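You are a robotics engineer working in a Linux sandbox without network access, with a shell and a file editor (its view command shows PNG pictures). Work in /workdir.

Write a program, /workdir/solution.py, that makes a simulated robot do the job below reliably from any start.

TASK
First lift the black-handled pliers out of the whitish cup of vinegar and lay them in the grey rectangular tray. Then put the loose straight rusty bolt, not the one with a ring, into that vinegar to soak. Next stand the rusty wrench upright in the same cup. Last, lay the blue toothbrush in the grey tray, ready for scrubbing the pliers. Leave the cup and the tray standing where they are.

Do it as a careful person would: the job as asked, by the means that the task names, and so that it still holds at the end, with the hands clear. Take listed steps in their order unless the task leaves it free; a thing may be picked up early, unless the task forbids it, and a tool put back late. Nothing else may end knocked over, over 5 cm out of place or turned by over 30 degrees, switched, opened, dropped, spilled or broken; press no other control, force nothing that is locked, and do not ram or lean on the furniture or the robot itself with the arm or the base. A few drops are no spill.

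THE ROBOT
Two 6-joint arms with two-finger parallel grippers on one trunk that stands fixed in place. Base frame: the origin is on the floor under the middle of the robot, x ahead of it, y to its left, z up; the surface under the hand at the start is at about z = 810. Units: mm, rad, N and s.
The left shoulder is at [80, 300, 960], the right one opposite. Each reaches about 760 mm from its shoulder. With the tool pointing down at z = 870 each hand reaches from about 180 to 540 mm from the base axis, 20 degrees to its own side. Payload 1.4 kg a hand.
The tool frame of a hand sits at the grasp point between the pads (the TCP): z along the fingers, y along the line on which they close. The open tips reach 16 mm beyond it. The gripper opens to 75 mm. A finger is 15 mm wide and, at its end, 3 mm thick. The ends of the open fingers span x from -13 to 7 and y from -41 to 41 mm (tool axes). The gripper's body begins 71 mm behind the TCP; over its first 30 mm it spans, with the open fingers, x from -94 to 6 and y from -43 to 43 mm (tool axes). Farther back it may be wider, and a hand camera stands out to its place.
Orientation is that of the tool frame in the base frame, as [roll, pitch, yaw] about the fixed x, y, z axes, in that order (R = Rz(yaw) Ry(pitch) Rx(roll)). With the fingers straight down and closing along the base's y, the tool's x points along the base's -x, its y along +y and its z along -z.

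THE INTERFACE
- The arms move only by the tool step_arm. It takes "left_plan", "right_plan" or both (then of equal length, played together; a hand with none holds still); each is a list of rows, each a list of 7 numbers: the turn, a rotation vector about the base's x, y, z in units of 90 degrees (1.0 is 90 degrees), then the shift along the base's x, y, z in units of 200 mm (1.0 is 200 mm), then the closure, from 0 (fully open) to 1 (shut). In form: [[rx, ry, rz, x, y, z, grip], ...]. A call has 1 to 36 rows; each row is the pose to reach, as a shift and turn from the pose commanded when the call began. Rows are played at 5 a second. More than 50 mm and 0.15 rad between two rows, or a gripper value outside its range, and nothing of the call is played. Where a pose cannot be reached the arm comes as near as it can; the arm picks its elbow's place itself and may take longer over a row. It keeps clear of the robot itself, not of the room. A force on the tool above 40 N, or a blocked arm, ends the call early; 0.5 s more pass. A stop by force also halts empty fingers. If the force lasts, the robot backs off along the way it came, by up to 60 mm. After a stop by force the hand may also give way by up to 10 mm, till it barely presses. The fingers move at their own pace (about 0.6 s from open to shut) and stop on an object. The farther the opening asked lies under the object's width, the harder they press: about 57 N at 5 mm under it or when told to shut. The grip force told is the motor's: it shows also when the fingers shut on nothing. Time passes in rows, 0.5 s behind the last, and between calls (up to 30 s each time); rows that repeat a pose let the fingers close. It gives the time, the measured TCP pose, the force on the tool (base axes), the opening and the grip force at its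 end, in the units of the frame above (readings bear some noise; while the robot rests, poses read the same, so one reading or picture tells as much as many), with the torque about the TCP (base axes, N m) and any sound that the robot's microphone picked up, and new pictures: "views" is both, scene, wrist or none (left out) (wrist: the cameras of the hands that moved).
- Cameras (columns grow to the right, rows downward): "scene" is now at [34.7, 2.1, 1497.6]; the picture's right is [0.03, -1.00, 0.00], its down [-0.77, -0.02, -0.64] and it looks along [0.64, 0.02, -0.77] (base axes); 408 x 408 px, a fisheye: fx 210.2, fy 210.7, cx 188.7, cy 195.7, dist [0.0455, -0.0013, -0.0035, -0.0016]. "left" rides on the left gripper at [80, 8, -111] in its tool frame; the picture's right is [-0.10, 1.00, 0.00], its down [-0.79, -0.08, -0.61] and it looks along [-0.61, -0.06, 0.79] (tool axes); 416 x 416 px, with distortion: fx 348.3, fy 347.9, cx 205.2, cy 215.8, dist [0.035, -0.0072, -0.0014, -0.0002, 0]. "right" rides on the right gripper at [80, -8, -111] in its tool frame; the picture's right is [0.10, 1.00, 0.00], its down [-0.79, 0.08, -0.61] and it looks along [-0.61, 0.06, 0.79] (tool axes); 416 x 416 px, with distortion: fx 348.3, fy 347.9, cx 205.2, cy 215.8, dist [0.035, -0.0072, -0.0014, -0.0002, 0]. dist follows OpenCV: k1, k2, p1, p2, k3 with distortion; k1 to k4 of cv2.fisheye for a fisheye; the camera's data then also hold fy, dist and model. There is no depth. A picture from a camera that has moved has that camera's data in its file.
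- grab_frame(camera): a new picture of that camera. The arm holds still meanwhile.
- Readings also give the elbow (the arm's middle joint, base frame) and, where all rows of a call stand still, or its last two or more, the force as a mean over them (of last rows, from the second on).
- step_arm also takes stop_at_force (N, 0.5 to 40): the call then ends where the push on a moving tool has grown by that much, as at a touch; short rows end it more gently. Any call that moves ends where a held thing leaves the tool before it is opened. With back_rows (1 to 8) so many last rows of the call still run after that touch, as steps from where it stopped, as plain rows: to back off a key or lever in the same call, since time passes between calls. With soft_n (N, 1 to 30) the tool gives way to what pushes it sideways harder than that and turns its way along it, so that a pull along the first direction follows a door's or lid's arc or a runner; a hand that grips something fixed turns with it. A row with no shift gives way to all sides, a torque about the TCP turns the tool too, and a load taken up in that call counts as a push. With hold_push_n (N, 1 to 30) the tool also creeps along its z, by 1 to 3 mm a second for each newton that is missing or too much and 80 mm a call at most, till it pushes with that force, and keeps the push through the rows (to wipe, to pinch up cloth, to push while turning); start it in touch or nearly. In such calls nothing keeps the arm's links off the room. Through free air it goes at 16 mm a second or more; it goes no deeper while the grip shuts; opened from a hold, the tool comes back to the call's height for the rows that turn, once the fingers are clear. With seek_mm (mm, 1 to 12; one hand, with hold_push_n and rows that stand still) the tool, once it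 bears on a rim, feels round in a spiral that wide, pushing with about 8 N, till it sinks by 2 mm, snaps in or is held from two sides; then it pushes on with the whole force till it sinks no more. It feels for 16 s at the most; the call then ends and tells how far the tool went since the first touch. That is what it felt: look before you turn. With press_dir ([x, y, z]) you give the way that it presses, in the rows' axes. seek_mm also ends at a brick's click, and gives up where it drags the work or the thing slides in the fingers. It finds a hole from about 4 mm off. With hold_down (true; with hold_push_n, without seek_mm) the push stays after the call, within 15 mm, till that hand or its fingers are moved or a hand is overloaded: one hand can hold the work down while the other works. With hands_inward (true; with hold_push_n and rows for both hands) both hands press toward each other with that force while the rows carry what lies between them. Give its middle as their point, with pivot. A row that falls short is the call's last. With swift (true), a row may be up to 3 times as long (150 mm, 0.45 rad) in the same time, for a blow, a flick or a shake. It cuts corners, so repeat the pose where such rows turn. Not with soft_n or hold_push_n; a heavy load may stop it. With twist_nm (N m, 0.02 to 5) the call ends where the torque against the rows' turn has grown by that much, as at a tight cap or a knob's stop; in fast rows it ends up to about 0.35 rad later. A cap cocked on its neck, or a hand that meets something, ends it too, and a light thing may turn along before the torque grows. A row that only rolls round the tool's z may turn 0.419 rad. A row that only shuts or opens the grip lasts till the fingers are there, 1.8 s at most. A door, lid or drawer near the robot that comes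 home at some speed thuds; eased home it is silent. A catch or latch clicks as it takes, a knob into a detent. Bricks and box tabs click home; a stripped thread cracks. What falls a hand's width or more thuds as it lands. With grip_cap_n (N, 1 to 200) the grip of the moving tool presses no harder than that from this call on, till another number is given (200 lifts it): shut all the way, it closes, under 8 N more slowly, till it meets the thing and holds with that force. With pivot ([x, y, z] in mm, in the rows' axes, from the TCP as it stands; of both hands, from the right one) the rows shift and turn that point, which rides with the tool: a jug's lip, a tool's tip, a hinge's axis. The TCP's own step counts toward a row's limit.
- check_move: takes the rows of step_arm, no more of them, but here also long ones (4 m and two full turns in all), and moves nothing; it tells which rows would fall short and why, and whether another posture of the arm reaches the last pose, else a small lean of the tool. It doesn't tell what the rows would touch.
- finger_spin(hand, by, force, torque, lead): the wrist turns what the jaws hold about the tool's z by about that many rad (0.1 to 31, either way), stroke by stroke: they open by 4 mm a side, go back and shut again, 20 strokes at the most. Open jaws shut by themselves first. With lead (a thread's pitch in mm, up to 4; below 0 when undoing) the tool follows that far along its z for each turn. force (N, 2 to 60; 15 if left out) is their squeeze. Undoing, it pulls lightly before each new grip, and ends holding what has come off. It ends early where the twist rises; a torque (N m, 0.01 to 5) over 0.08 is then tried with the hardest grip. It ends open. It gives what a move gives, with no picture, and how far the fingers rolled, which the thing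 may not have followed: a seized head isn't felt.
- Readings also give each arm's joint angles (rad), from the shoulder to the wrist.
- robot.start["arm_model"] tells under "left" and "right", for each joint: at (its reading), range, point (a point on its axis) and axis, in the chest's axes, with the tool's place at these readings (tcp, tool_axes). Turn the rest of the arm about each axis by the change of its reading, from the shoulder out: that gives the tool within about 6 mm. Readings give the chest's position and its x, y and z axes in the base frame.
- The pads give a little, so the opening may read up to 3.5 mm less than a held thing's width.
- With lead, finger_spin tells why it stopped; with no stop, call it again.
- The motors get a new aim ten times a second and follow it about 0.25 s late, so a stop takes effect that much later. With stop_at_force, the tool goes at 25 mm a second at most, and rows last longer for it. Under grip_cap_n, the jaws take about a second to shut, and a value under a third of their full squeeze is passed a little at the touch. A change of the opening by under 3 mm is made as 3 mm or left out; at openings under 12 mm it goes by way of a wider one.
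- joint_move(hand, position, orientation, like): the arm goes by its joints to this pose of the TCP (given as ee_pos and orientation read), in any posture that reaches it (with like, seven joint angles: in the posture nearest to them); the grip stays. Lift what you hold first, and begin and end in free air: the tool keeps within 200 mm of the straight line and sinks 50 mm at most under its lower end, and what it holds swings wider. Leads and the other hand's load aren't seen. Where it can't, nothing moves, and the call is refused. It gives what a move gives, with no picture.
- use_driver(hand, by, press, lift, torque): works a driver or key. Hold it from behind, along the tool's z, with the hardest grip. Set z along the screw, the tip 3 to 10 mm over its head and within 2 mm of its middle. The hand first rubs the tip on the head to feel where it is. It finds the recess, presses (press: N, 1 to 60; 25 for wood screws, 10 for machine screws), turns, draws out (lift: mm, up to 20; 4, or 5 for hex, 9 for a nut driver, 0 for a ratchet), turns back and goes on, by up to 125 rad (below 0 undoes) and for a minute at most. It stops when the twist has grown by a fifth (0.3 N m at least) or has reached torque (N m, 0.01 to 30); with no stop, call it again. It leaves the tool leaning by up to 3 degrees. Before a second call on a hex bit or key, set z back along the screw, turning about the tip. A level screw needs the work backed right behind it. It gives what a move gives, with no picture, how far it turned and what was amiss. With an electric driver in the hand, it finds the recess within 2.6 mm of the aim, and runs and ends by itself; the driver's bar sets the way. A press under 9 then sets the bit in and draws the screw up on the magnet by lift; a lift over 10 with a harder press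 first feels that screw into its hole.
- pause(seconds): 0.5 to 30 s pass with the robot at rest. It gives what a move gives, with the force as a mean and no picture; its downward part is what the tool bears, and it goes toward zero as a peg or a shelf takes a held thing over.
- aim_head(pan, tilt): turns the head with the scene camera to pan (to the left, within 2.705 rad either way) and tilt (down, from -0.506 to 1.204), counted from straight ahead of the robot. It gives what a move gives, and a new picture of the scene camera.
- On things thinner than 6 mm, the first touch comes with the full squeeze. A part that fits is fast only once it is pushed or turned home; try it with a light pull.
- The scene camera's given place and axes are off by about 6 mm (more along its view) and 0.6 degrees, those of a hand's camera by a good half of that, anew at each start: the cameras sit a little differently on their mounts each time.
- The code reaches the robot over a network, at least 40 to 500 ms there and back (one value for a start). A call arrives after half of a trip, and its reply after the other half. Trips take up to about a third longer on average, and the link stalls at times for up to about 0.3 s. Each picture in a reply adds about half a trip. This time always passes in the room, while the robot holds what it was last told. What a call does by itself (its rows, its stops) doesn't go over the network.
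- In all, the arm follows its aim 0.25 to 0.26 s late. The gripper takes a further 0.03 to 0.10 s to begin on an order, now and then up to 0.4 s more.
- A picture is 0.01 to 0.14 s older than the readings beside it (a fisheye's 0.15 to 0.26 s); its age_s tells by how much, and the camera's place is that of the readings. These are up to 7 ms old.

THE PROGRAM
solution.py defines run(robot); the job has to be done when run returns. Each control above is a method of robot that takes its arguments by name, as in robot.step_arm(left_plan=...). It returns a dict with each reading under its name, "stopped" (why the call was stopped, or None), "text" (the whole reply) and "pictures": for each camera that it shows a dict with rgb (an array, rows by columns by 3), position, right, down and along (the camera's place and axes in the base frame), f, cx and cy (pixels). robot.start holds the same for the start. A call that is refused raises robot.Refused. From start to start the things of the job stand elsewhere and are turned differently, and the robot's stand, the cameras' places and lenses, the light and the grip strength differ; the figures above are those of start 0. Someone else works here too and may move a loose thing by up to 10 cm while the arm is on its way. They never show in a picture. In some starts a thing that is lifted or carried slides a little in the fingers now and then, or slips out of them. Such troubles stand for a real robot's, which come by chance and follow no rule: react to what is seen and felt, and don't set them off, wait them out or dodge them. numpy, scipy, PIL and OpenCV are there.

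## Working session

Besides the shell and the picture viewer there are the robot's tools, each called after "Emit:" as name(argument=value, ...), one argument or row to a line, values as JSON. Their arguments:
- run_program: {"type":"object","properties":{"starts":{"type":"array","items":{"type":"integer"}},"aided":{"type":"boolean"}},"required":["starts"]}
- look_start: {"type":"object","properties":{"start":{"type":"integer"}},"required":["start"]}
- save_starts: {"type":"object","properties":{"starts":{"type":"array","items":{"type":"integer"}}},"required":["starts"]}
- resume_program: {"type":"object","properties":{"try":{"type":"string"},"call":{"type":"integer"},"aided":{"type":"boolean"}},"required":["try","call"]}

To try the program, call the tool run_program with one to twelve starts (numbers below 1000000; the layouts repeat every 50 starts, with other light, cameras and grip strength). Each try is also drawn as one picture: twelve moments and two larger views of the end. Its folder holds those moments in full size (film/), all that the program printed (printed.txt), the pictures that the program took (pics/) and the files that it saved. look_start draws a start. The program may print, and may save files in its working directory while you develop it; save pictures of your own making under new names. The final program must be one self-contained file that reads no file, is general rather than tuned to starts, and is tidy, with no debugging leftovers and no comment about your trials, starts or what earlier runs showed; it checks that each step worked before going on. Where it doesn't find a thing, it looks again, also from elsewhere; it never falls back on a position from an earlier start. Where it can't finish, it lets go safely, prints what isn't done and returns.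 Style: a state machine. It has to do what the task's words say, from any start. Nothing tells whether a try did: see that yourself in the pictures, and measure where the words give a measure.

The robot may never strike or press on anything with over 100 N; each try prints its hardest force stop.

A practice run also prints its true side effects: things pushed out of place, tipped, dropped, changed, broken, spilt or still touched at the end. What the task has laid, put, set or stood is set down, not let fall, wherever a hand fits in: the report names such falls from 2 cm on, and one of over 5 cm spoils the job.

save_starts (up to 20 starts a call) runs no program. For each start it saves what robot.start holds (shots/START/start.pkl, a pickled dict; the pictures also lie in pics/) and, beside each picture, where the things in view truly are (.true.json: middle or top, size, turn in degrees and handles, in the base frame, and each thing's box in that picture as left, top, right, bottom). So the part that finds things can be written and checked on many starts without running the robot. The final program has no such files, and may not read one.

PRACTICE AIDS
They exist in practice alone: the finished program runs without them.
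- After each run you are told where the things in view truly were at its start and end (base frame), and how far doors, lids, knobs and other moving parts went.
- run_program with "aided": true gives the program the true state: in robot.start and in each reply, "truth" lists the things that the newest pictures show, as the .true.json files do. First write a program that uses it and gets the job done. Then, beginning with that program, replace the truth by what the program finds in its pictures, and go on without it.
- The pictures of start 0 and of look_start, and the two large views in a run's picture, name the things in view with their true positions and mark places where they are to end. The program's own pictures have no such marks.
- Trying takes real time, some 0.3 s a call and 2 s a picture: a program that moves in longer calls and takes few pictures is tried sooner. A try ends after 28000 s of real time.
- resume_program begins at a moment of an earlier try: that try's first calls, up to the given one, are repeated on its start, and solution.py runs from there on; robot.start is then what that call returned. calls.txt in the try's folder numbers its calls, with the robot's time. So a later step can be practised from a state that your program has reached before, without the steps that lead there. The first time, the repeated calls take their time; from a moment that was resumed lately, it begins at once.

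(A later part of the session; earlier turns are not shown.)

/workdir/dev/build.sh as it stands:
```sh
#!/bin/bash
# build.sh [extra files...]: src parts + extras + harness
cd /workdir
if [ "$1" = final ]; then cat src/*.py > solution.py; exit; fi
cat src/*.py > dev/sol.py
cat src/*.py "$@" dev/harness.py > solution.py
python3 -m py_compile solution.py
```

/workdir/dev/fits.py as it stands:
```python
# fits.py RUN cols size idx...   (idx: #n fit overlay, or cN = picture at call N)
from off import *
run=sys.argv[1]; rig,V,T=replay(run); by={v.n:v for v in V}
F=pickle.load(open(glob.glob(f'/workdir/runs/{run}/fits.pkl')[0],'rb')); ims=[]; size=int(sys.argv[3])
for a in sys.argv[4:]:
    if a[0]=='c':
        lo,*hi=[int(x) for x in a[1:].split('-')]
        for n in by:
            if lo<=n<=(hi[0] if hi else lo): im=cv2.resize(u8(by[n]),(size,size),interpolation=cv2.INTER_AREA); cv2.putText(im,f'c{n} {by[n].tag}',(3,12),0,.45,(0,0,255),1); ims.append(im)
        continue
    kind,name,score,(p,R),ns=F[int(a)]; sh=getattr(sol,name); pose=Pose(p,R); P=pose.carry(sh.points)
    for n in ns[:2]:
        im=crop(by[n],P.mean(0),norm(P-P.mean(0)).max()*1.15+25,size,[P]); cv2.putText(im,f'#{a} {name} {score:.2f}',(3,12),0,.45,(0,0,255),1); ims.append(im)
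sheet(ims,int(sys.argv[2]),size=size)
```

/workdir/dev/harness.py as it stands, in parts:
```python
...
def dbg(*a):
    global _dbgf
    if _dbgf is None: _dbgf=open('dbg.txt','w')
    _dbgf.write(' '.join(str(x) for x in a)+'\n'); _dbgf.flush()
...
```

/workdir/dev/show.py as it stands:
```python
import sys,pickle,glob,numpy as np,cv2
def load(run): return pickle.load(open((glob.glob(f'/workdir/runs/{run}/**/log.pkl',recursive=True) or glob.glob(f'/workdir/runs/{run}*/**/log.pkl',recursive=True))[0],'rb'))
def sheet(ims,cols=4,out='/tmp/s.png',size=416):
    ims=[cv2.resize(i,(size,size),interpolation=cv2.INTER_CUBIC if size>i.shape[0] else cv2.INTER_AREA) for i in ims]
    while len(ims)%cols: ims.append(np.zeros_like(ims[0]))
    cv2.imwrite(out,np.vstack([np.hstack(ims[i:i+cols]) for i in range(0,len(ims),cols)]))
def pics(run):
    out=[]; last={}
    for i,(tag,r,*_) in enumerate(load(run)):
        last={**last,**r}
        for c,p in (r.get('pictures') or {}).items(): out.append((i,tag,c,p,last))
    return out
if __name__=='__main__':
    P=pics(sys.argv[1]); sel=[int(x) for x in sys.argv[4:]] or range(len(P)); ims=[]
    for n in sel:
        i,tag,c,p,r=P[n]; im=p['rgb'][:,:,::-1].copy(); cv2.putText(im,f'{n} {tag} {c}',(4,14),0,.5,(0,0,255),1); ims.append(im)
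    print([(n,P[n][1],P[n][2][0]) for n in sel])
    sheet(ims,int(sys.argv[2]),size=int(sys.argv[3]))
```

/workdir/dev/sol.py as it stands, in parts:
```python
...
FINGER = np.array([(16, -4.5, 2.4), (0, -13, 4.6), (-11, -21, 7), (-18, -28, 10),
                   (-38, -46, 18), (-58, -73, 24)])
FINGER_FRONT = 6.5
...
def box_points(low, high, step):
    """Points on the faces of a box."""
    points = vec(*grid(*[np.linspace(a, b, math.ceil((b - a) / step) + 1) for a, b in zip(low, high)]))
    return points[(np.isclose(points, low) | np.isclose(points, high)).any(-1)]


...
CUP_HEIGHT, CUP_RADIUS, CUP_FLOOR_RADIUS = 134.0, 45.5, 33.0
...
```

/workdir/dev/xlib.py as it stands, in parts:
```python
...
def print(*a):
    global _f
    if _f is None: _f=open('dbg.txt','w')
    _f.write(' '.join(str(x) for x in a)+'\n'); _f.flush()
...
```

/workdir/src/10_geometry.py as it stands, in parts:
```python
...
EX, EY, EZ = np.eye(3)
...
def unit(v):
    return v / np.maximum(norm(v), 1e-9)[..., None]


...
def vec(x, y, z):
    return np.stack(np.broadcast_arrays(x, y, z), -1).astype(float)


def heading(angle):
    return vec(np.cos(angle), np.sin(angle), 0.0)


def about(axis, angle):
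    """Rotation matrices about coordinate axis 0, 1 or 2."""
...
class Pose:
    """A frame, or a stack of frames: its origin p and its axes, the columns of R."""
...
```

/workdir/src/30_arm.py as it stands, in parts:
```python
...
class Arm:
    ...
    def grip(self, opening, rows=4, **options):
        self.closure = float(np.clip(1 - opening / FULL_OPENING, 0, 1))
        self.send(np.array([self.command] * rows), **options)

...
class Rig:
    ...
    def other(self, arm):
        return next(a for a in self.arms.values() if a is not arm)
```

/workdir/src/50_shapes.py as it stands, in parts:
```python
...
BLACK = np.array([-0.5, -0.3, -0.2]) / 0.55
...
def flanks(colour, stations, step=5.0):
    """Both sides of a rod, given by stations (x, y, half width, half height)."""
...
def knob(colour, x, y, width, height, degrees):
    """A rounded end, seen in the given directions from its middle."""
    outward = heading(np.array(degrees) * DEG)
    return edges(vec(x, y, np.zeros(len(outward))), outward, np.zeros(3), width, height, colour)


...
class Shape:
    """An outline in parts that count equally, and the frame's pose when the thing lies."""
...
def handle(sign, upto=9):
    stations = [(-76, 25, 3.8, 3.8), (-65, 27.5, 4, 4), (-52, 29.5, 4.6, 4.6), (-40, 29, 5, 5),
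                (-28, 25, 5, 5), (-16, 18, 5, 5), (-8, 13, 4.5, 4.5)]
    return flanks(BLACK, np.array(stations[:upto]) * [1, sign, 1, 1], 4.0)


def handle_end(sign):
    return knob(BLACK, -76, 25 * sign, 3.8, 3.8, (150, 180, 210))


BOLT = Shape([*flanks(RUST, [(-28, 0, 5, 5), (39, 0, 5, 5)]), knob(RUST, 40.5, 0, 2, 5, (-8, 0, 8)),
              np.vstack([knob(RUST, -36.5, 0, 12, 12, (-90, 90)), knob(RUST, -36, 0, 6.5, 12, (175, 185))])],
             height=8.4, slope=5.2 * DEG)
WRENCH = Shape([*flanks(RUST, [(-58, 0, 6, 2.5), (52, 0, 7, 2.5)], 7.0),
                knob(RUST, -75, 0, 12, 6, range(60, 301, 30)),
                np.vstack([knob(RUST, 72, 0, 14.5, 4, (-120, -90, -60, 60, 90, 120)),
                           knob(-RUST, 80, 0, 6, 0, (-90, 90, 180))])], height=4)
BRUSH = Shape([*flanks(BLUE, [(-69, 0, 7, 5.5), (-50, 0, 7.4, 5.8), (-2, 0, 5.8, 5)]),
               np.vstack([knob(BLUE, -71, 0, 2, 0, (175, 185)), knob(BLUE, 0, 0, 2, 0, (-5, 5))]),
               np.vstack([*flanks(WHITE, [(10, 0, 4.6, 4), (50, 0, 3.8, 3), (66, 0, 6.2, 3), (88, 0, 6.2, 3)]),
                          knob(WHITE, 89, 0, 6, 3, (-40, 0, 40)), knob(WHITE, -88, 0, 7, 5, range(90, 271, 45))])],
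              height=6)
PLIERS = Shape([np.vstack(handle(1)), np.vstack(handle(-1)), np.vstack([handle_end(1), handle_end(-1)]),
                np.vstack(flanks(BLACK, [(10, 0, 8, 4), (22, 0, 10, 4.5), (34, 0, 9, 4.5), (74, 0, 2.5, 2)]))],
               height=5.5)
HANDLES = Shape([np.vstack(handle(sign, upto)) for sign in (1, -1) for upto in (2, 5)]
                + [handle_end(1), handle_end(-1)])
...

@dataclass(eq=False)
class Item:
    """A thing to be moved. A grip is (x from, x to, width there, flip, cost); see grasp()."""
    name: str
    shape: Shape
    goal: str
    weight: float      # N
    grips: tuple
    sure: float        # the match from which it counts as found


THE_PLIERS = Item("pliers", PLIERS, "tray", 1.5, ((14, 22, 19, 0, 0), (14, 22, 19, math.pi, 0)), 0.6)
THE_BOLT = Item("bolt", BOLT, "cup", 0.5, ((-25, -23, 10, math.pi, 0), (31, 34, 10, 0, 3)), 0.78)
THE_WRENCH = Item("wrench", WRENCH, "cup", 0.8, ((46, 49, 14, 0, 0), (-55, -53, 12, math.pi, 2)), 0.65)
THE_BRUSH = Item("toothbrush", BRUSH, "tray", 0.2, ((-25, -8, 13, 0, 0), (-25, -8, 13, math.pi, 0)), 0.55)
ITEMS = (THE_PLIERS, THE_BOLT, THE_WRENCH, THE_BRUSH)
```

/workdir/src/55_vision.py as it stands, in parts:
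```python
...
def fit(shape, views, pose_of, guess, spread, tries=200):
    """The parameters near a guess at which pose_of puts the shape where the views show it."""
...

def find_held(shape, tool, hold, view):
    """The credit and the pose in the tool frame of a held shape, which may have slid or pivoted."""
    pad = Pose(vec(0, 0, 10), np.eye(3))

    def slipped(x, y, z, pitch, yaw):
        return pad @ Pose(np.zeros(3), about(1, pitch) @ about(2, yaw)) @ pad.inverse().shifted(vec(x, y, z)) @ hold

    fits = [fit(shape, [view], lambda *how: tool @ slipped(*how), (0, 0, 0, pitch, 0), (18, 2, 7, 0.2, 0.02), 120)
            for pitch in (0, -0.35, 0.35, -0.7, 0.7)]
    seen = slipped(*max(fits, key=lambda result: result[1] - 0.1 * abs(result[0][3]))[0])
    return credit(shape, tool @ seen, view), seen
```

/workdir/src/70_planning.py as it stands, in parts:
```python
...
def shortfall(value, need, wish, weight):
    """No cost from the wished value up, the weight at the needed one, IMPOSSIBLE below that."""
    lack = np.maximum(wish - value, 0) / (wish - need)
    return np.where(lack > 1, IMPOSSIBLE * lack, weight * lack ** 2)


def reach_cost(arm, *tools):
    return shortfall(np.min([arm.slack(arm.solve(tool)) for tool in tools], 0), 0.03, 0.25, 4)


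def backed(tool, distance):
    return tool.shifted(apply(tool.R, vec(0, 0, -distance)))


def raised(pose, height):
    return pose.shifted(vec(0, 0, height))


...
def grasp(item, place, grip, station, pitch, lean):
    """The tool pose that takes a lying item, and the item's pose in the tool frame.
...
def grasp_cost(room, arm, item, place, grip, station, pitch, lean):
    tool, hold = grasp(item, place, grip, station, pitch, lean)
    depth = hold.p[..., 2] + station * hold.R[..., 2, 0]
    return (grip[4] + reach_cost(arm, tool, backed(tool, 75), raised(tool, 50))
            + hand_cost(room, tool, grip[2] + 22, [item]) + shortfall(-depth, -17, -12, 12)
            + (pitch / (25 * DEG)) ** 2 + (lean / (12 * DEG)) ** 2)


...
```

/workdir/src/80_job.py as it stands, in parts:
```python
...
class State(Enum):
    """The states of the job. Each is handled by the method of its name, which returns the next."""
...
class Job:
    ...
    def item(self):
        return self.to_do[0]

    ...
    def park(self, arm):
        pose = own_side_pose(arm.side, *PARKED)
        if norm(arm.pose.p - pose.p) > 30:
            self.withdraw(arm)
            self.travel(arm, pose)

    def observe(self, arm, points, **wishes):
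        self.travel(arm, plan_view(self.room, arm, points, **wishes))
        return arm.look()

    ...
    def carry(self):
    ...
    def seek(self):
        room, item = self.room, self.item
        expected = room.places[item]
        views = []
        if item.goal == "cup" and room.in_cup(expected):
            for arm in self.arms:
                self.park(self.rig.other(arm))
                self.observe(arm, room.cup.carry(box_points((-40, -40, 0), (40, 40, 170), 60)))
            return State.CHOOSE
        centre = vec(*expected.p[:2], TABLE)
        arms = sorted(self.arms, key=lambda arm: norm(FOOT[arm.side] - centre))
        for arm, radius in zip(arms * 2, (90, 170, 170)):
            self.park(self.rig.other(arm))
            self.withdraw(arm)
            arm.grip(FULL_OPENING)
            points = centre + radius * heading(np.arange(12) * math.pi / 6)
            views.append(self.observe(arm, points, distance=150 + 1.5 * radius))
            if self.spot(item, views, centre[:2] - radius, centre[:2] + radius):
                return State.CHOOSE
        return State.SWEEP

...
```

View /tmp/s.png

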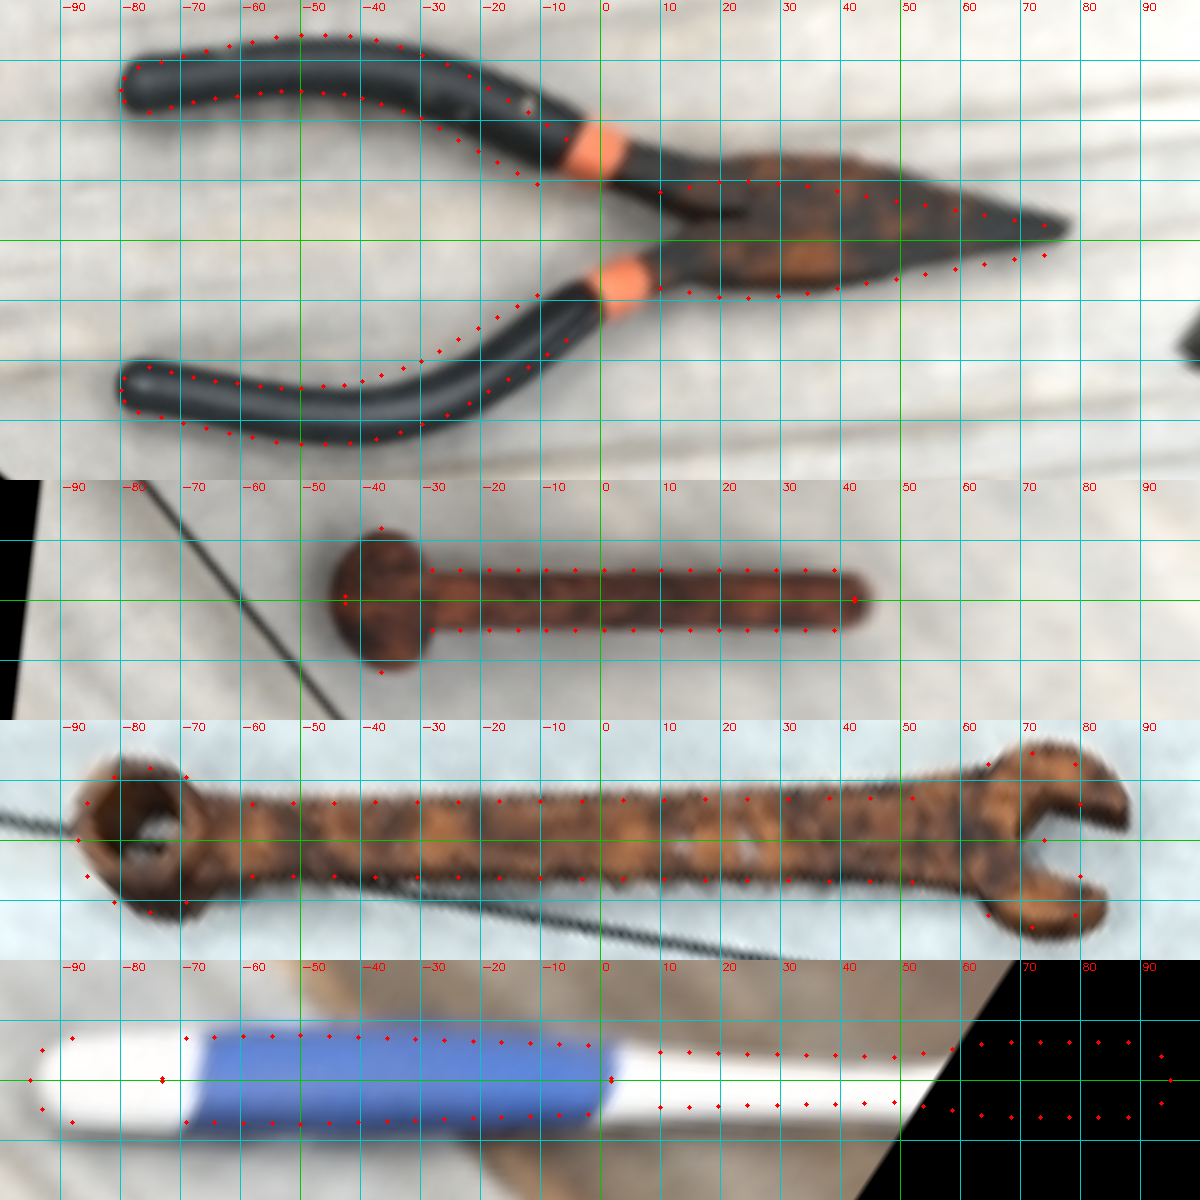

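```bash
cd /workdir && python3 - <<'EOF'
p='/workdir/src/50_shapes.py'; s=open(p).read()
s=s.replace('''    stations = [(-76, 25, 3.8, 3.8), (-65, 27.5, 4, 4), (-52, 29.5, 4.6, 4.6), (-40, 29, 5, 5),
                (-28, 25, 5, 5), (-16, 18, 5, 5), (-8, 13, 4.5, 4.5)]''','''    stations = [(-76, 24.7, 4.1, 4.1), (-65, 27, 4.2, 4.2), (-52, 29.2, 4.6, 4.6), (-41, 29.5, 4.8, 4.8),
                (-30, 27.3, 5, 5), (-18, 22, 5, 5), (-7, 15.5, 4.6, 4.6)]''')
s=s.replace("knob(BLACK, -76, 25 * sign, 3.8, 3.8,","knob(BLACK, -76, 24.7 * sign, 4.1, 4.1,")
s=s.replace('''PLIERS = Shape([np.vstack(handle(1)), np.vstack(handle(-1)), np.vstack([handle_end(1), handle_end(-1)]),
                np.vstack(flanks(BLACK, [(10, 0, 8, 4), (22, 0, 10, 4.5), (34, 0, 9, 4.5), (74, 0, 2.5, 2)]))],
               height=5.5)''','''PLIERS = Shape([np.vstack(handle(1)), np.vstack(handle(-1)),
                np.vstack([handle_end(1), handle_end(-1), knob(BLACK, 77, 0, 2, 2, (-10, 0, 10))]),
                *flanks(BLACK, [(16, 0, 10, 4), (28, 0, 11, 4.5), (38, 0, 11, 4.5), (48, 0, 9, 4), (74, 0, 2.5, 2)])],
               height=5.5)''')
a=s.index('@dataclass(eq=False)')
s=s[:a]+'''@dataclass(eq=False)
class Item:
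    """A thing to be moved. A grip is (x from, x to, width there, flip, cost); see grasp()."""
    name: str
    shape: Shape
    goal: str
    weight: float      # N
    sure: float        # the match from which it counts as found
    grips: tuple
    shoulders: tuple   # (x, half height) where it widens, which the fingers have to miss


THE_PLIERS = Item("pliers", PLIERS, "tray", 1.5, 0.6, ((18, 26, 22, 0, 0), (24, 34, 22, math.pi, 0)), ((7, 4),))
THE_BOLT = Item("bolt", BOLT, "cup", 0.5, 0.78, ((-18, 0, 10, math.pi, 0), (27, 31, 10, 0, 0)), ((-35, 11),))
THE_WRENCH = Item("wrench", WRENCH, "cup", 0.8, 0.65, ((40, 49, 16, 0, 0), (-54, -44, 13.5, math.pi, 1)),
                  ((64, 4), (-67, 5)))
THE_BRUSH = Item("toothbrush", BRUSH, "tray", 0.2, 0.55, ((-25, -8, 13, 0, 0), (-25, -8, 13, math.pi, 0)), ((-90, 5),))
ITEMS = (THE_PLIERS, THE_BOLT, THE_WRENCH, THE_BRUSH)


'''
open(p,'w').write(s)
p='/workdir/src/70_planning.py'; s=open(p).read()
s=s.replace('''    return (grip[4] + reach_cost(arm, tool, backed(tool, 75), raised(tool, 50))
''','''    x, _, z = np.moveaxis(hold.carry(np.array([(x, 0, s * h) for x, h in item.shoulders for s in (1, -1)])), -1, 0)
    beside = np.maximum(x - FINGER_FRONT, np.interp(-z, -FINGER[:, 0], FINGER[:, 1]) - x).min(-1)
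    return (grip[4] + reach_cost(arm, tool, backed(tool, 75), raised(tool, 50)) + shortfall(beside, 1.5, 5, 2)
''')
open(p,'w').write(s)
p='/workdir/src/80_job.py'; s=open(p).read()
s=s.replace('''            views.append(self.observe(arm, points, distance=150 + 1.5 * radius))
''','''            views.append(self.observe(arm, points, distance=170 + 1.5 * radius))
''')
s=s.replace("zip(arms * 2, (90, 170, 170))","zip(arms * 2, (110, 180, 180))")
open(p,'w').write(s)
EOF
dev/build.sh; cd dev && (OMP_NUM_THREADS=1 python3 t_plan.py 0 > /tmp/o0 2>&1 & OMP_NUM_THREADS=1 python3 t_plan.py 1 >/tmp/o1 2>&1; wait); grep -q Traceback /tmp/o0 && tail -8 /tmp/o0 || sort -n /tmp/o0 /tmp/o1 | cut -d'|' -f4,5 | paste - - -
```

```text
 bol r1 p8 l-1 z71 | wre l0 p-9 l0 z5 	 bol r0 p24 l-9 z92 | wre VIA 	 bol r1 p-14 l2 z61 | wre l1 p0 l2 z16 
 bol l1 p-26 l-6 z43 | wre l0 p9 l6 z12 	 bol l1 p-17 l-9 z50 | wre l1 p-13 l0 z4 	 bol r0 p-1 l-4 z81 | wre l1 p10 l9 z17 
 bol l1 p-4 l12 z60 | wre l1 p-14 l0 z7 	 bol l1 p-29 l0 z44 | wre r1 p-9 l-9 z6 	 bol r1 p0 l5 z70 | wre VIA 
 bol l0 p-17 l-22 z73 | wre l1 p0 l1 z14 	 bol l1 p-12 l14 z60 | wre l0 p-12 l0 z4 	 bol r0 p0 l-3 z80 | wre r0 p-12 l-5 z2 
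 bol r1 p-8 l3 z69 | wre l1 p-2 l0 z13 	 bol r0 p-9 l0 z77 | wre r0 p-15 l0 z2 	 bol r1 p-3 l-6 z70 | wre l1 p-14 l0 z6 
 bol r1 p-23 l3 z71 | wre l1 p-15 l0 z5 	 bol l1 p-29 l0 z40 | wre l1 p-2 l0 z13 	 bol l1 p-26 l0 z58 | wre l0 p4 l5 z12 
 bol l1 p28 l-6 z88 | wre l1 p8 l0 z17 	 bol r1 p-10 l3 z55 | wre l0 p-5 l-1 z7 	 bol r1 p-23 l0 z49 | wre l1 p0 l-1 z15 
 bol r0 p-1 l-7 z79 | wre r0 p-6 l7 z7 	 bol r1 p-27 l-2 z47 | wre r0 p-16 l0 z3 	 bol l0 p0 l2 z81 | wre l1 p-2 l0 z12 
 bol l1 p0 l5 z67 | wre l1 p0 l4 z12 	 bol r1 p-18 l5 z52 | wre l0 p-15 l0 z1 	 bol l1 p-2 l-19 z61 | wre l1 p-10 l3 z7 
 bol l1 p-21 l15 z49 | wre l0 p-29 l1 z-1 	 bol r1 p-12 l1 z67 | wre l1 p-11 l0 z9 	 bol r1 p-7 l1 z60 | wre l1 p-13 l0 z6 
 bol l1 p-28 l0 z50 | wre l0 p-2 l-2 z11 	 bol l1 p-29 l6 z40 | wre l0 p-14 l0 z3 	 bol l1 p-29 l0 z39 | wre l1 p9 l9 z17 
 bol r1 p-22 l2 z68 | wre l0 p-11 l-1 z1 	 bol l1 p-26 l1 z42 | wre l1 p-1 l1 z14 	
```

Emit:
run_program(
  starts=[0,1],
  aided=true,
)

```text
start 0: the program ran to its end; ended at 460 s after 202 calls; force stops 0; side effects: none; picture: runs/013_start0/film.png
truly, at the start (base frame, mm): long-nose pliers middle [678.0, 54.0, 889.0], turned -155.0 degrees; soaking tray middle [692.0, -139.0, 832.0], turned 69.0 degrees; coach bolt middle [487.0, -144.0, 822.0], turned 37.0 degrees; fish print cup middle [667.0, 60.0, 877.0], turned -90.0 degrees; old wrench middle [457.0, 0.0, 814.0], turned 79.0 degrees; blue toothbrush middle [647.0, -404.0, 818.0], turned 46.0 degrees; eye bolt middle [707.0, 350.0, 814.0], turned -60.0 degrees; green toothbrush middle [590.0, -600.0, 818.0], turned -70.0 degrees
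truly, at the end (base frame, mm): long-nose pliers middle [715.0, -167.0, 819.0], turned -101.0 degrees; soaking tray middle [691.0, -139.0, 832.0], turned 69.0 degrees; fish print cup middle [670.0, 62.0, 877.0], turned -90.0 degrees; old wrench middle [699.0, 51.0, 899.0], turned -5.0 degrees; blue toothbrush middle [664.0, -141.0, 822.0], turned 79.0 degrees; green toothbrush middle [590.0, -600.0, 818.0], turned -70.0 degrees
truly, parts that move: pliers handle turns from 0 (shut) to 42 (open) degrees: -0 at the start, -0 to -0 on the way, -0 at the end
The pliers: in the tray.
The bolt: in the cup.
The wrench: in the cup.
The toothbrush: in the tray.
All done.

start 1: the program ran to its end; ended at 505 s after 219 calls; force stops 0; side effects: none; picture: runs/013_start1/film.png
truly, at the start (base frame, mm): long-nose pliers middle [623.0, 54.0, 889.0], turned -155.0 degrees; soaking tray middle [541.0, -190.0, 832.0], turned 10.0 degrees; coach bolt middle [495.0, -2.0, 822.0], turned -173.0 degrees; fish print cup middle [612.0, 60.0, 877.0], turned -90.0 degrees; old wrench middle [533.0, 209.0, 814.0], turned -4.0 degrees; blue toothbrush middle [529.0, -366.0, 818.0], turned -153.0 degrees; pliers handle middle [614.0, 78.0, 893.0], turned to -0.0 degrees (shut 0.0, open 42.0); green toothbrush middle [590.0, -600.0, 818.0], turned -70.0 degrees; rinse cup middle [842.0, -250.0, 877.0], turned -60.0 degrees; plain cup middle [832.0, 400.0, 877.0], turned -90.0 degrees
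truly, at the end (base frame, mm): long-nose pliers middle [519.0, -161.0, 819.0], turned 24.0 degrees; soaking tray middle [541.0, -190.0, 832.0], turned 10.0 degrees; fish print cup middle [612.0, 60.0, 877.0], turned -90.0 degrees; old wrench middle [582.0, 66.0, 899.0], turned -16.0 degrees; blue toothbrush middle [551.0, -212.0, 822.0], turned -158.0 degrees; green toothbrush middle [590.0, -600.0, 818.0], turned -70.0 degrees
truly, parts that move: pliers handle turns from 0 (shut) to 42 (open) degrees: -0 at the start, -0 to -0 on the way, -0 at the end; dial turns from 0 (shut) to 355 (open) degrees: 0 at the start, 0 to 0 on the way, 0 at the end
The pliers: in the tray.
The bolt: in the cup.
The wrench: in the cup.
The toothbrush: in the tray.
All done.
```

```bash
cd /workdir && sed -n '/CHOOSE bolt/,$p' runs/013_start0/dbg.txt | grep -v CHOOSE; cat > dev/tr.py <<'EOF'
# tr.py RUN name [from to]: truth of a thing over the calls, relative to the cup
from off import *
L=load(sys.argv[1]); last=None; cup=None
lo,hi=(int(sys.argv[3]),int(sys.argv[4])) if len(sys.argv)>3 else (0,9999)
for n,(tag,r,k,st) in enumerate(L):
    for x in r.get('truth') or []:
        if sys.argv[2] in x['name'] and 'size' in x:
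            s=(x['centre'],x.get('yaw'),x.get('tilt'),x.get('foot_top_z'))
            if s!=last and lo<=n<=hi: print(n,tag,*s)
            last=s
EOF
cd dev; python3 tr.py 013_start0 coach; python3 tr.py 013_start0 wrench;  python3 tr.py 013_start0 'fish'
```

```text
PICK bolt call 99 pic 34 t=232
   grasp IntoCup ('right', 1, array([30.2,  6.3, -3.9]))
   #17 again BOLT 0.91 [ 479.  -135.5  818.4] yaw 38 moved [0.5 0.1 0. ] 0.0
   settle [0.6 0.7 0.5] -> [0.6 0.7 0.5] 0
   closed to 8.4
CARRY bolt call 109 pic 37 t=252
   settle [-1.8 -2.6 -5.7] -> [2.2 0.5 0.6] 1
INSPECT bolt call 111 pic 37 t=259
   #18 held BOLT 0.86 [ 658.5   70.3 1007.2] yaw 27 slid [ 0.3 -0.7 -5.8] pitch 3 chg 8
   #19 again CUP 0.90 [653.6  66.8 810. ] yaw -5 moved [-0.  -1.2  0. ] -13.2
CARRY bolt call 115 pic 39 t=266
   settle [ 0.1  3.3 -9.8] -> [ 1.2 -1.8  1.8] 1
INSPECT bolt call 117 pic 39 t=270
   #20 held BOLT 0.83 [ 658.7   67.5 1006.6] yaw 30 slid [ 0.8 -0.1  0.2] pitch -0 chg 1
   #21 again CUP 0.89 [653.5  66.9 810. ] yaw -4 moved [-0.1 -1.1  0. ] -12.7
LOWER bolt call 118 pic 40 t=270
   settle [ 1.4 -0.9  8.4] -> [-0.7  1.2 -0.3] 1
RELEASE bolt call 121 pic 41 t=273
SEEK bolt call 126 pic 43 t=281
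PICK wrench call 132 pic 45 t=304
   grasp IntoCup ('left', 0, array([ 45.3, -13.4,  -0.2]))
   #22 again WRENCH 0.72 [447.6   0.1 814. ] yaw 81 moved [ 1.  -5.7  0. ] 0.9
   settle [-0.4 -0.6 -0.4] -> [-0.4 -0.6 -0.4] 0
   closed to 16.2
CARRY wrench call 143 pic 48 t=327
   settle [-2.2  2.2 -0.2] -> [1.6 1.4 0.2] 4
INSPECT wrench call 148 pic 48 t=340
   #23 held WRENCH 0.57 [ 671.3   61.8 1052.2] yaw -43 slid [-3.3 -0.7 -2.7] pitch 1 chg 6
   #24 again CUP 0.87 [657.   71.1 810. ] yaw 17 moved [3.4 3.1 0. ] 8.6
CARRY wrench call 152 pic 50 t=348
   settle [-0.3  1.6  6.4] -> [0.4 0.7 0.7] 4
INSPECT wrench call 157 pic 50 t=356
   #25 held WRENCH 0.61 [ 670.8   59.7 1045.1] yaw -30 slid [ 2.5 -0.5  0.4] pitch -1 chg 3
   #26 again CUP 0.82 [657.2  71.3 810. ] yaw 12 moved [3.6 3.3 0. ] 3.8
LOWER wrench call 158 pic 51 t=356
   settle [ 1.2 -1.6  8.8] -> [-0.1 -1.1  0.1] 1
RELEASE wrench call 161 pic 52 t=361
SEEK wrench call 166 pic 54 t=369
PICK toothbrush call 172 pic 56 t=394
   grasp IntoTray ('right', 1, array([-23.2, -22.6,  -4.6]))
   #27 again BRUSH 0.78 [ 641.8 -393.   816. ] yaw 47 moved [-0.3 -2.8  0. ] -0.2
   settle [-0.1 -0.6 -0.6] -> [-0.1 -0.6 -0.6] 0
   closed to 14.1
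CARRY toothbrush call 183 pic 59 t=418
   settle [ 0.9 -0.2  2.3] -> [ 0.9 -0.2  2.3] 0
INSPECT toothbrush call 184 pic 59 t=422
   #28 held BRUSH 0.49 [ 659.6 -130.9  898.9] yaw 82 slid [-0.8 -0.8  6.8] pitch -1 chg 9
   #29 again TRAY 0.71 [ 681.5 -128.3  810. ] yaw 69 moved [-0.2  1.   0. ] -0.2
CARRY toothbrush call 188 pic 61 t=430
   settle [ 0.2  1.4 -0.7] -> [ 0.2  1.4 -0.7] 0
INSPECT toothbrush call 189 pic 61 t=432
   #30 held BRUSH 0.49 [ 658.7 -129.9  900.4] yaw 78 slid [0.7 1.6 1.2] pitch -1 chg 3
   #31 again TRAY 0.71 [ 681.2 -128.2  810. ] yaw 69 moved [-0.5  1.1  0. ] -0.5
LOWER toothbrush call 190 pic 62 t=432
   settle [-0.3  0.5 -0.7] -> [-0.3  0.5 -0.7] 0
RELEASE toothbrush call 192 pic 63 t=435
SEEK toothbrush call 197 pic 65 t=443
   #32 lying BRUSH 0.76 [ 655.  -126.6  816. ] yaw 80 next [0.75, 0.34]
FINISH  call 202 pic 66 t=456
0 start [487.0, -144.0, 822.0] 37.0 0 [810.0, 834.0]
106 pick [484.0, -140.0, 822.0] 38.0 2 [810.0, 835.0]
108 pick [486.0, -143.0, 869.0] 38.0 3 [856.0, 882.0]
109 carry [666.0, 57.0, 1003.0] 28.0 68 [959.0, 1047.0]
110 carry [670.0, 61.0, 1009.0] 27.0 70 [965.0, 1054.0]
111 inspect [670.0, 61.0, 1009.0] 27.0 70 [965.0, 1053.0]
115 carry [668.0, 64.0, 997.0] 31.0 71 [953.0, 1041.0]
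116 carry [670.0, 59.0, 1009.0] 31.0 72 [965.0, 1053.0]
118 lower [671.0, 60.0, 937.0] 31.0 73 [893.0, 981.0]
119 lower [669.0, 62.0, 928.0] 31.0 72 [884.0, 972.0]
121 release [677.0, 67.0, 852.0] 34.0 61 [809.0, 896.0]
158 lower [677.0, 67.0, 853.0] 34.0 61 [810.0, 896.0]
159 lower [677.0, 67.0, 852.0] 34.0 61 [809.0, 896.0]
0 start [457.0, 0.0, 814.0] 79.0 1 [808.0, 819.0]
140 pick [456.0, 0.0, 814.0] 81.0 1 [808.0, 819.0]
142 pick [457.0, 0.0, 859.0] 81.0 0 [854.0, 863.0]
143 carry [681.0, 57.0, 1050.0] -29.0 85 [963.0, 1137.0]
144 carry [685.0, 56.0, 1045.0] -29.0 85 [958.0, 1132.0]
145 carry [685.0, 56.0, 1046.0] -31.0 85 [959.0, 1133.0]
146 carry [685.0, 56.0, 1048.0] -31.0 85 [961.0, 1135.0]
147 carry [685.0, 56.0, 1051.0] -31.0 86 [964.0, 1138.0]
149 inspect [685.0, 56.0, 1052.0] -31.0 85 [965.0, 1139.0]
150 inspect [685.0, 57.0, 1052.0] -31.0 85 [965.0, 1139.0]
152 carry [685.0, 56.0, 1053.0] -11.0 87 [966.0, 1140.0]
153 carry [685.0, 56.0, 1044.0] -14.0 86 [956.0, 1131.0]
154 carry [685.0, 55.0, 1042.0] -14.0 86 [955.0, 1129.0]
156 carry [685.0, 55.0, 1048.0] -11.0 86 [961.0, 1135.0]
158 lower [687.0, 51.0, 914.0] -9.0 87 [827.0, 1001.0]
159 lower [685.0, 52.0, 906.0] -11.0 86 [818.0, 993.0]
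161 release [699.0, 51.0, 899.0] -5.0 77 [812.0, 985.0]
0 start [667.0, 60.0, 877.0] -90.0 0 [810.0, 944.0]
121 release [670.0, 62.0, 877.0] -90.0 0 [810.0, 944.0]
```

View /workdir/runs/013_start0/film.png

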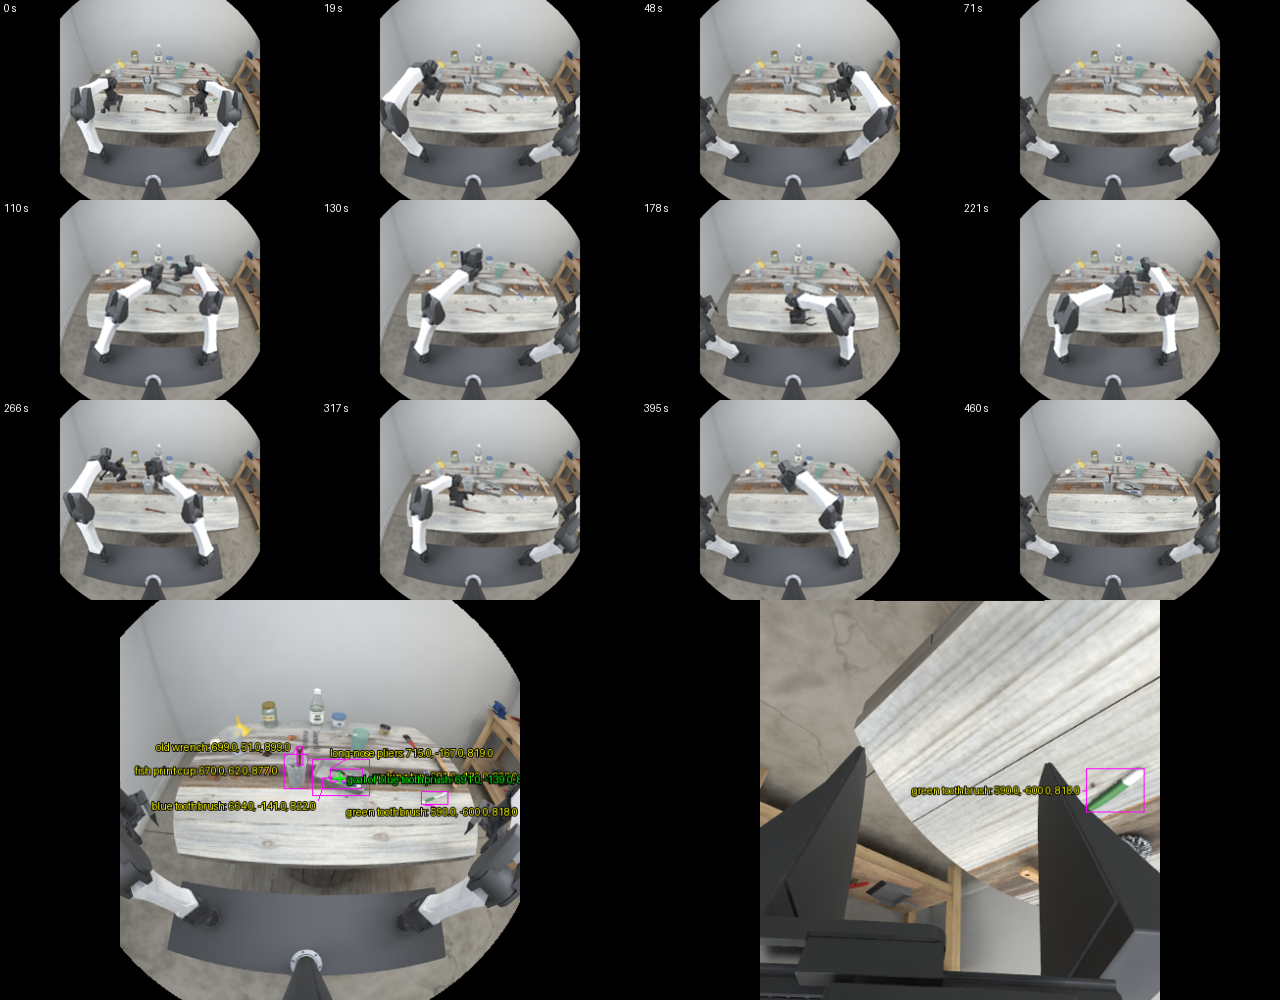

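```bash
cd /workdir/dev && OMP_NUM_THREADS=1 python3 fits.py 013_start0 5 270 18 c120-131 22 23 c160-171 27 28 32
```

```text
(no output)
```

View /tmp/s.png

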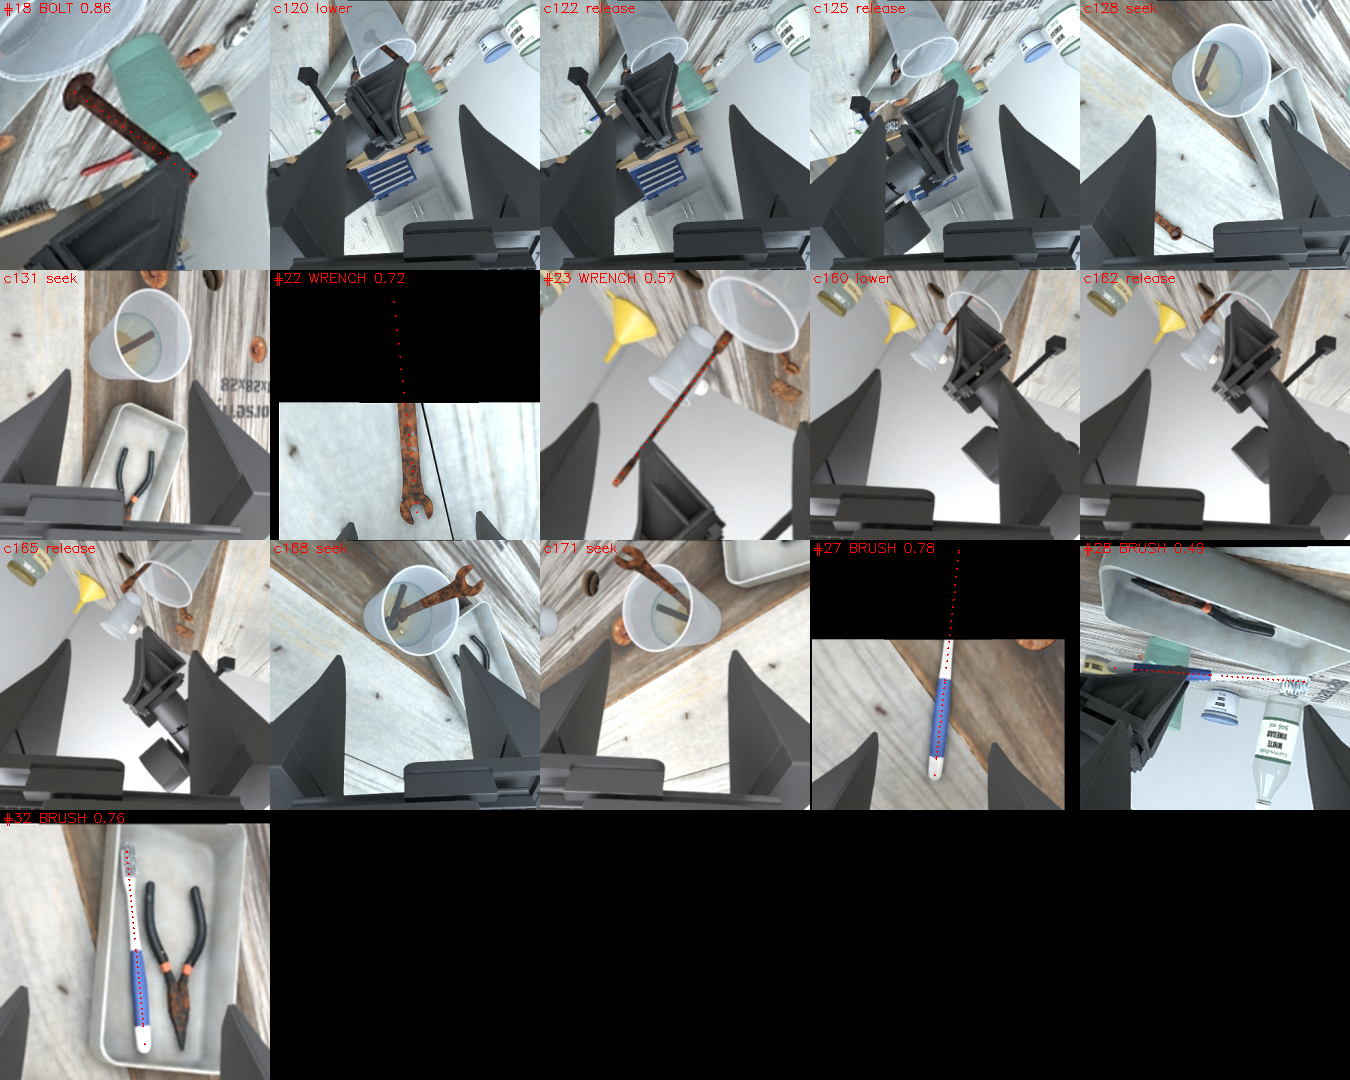

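```bash
cd /workdir && python3 - <<'EOF'
p='/workdir/src/55_vision.py'; s=open(p).read()
s=s.replace('''def find_held(''','''def find_in_cup(shape, cup, views):
    """The match and the pose of a rod that stands on a cup's floor and leans on its wall."""
    height = min(1.8 * shape.reach, CUP_HEIGHT)

    def pose_of(x, y, azimuth, roll, end):
        foot = vec(x, y, 4) * np.minimum(1, 28 / np.hypot(x, y + 1e-6))[..., None]
        up = unit((28 + height / 12) * heading(azimuth) + EZ * height - foot)
        R = about(2, np.arctan2(up[..., 1], up[..., 0])) @ about(1, -np.arcsin(up[..., 2]))
        return Pose(cup.p + foot + shape.reach * up, R @ about(0, roll) @ about(2, end))

    fits = [fit(shape, views, pose_of, (0, 0, azimuth, 0, end), (26, 26, 0.45, 1.6, 0), 50)
            for azimuth in np.arange(8) * math.pi / 4 for end in (0, math.pi)]
    best, score = max(fits, key=lambda result: result[1])
    return score, pose_of(*best)


def find_held(''')
open(p,'w').write(s)
p='/workdir/src/80_job.py'; s=open(p).read()
s=s.replace('''                self.observe(arm, room.cup.carry(box_points((-40, -40, 0), (40, 40, 170), 60)))
            return State.CHOOSE''','''                views.append(self.observe(arm, room.cup.carry(box_points((-40, -40, 0), (40, 40, 170), 60))))
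            room.places[item] = find_in_cup(item.shape, room.cup, views)[1]
            return State.CHOOSE''')
open(p,'w').write(s)
EOF
cat > dev/x_neg.py <<'EOF'

_pick0=Job.pick
def _pick1(self):
    if self.item is THE_BOLT and self.picks==1:
        views=[]
        for arm in self.arms:
            self.park(self.rig.other(arm)); views.append(self.observe(arm, self.room.cup.carry(box_points((-40, -40, 0), (40, 40, 170), 60))))
        dbg('   NEG'); find_in_cup(BOLT,self.room.cup,views)
    return _pick0(self)
Job.pick=_pick1
EOF
dev/build.sh dev/x_neg.py
```

```text
(no output)
```

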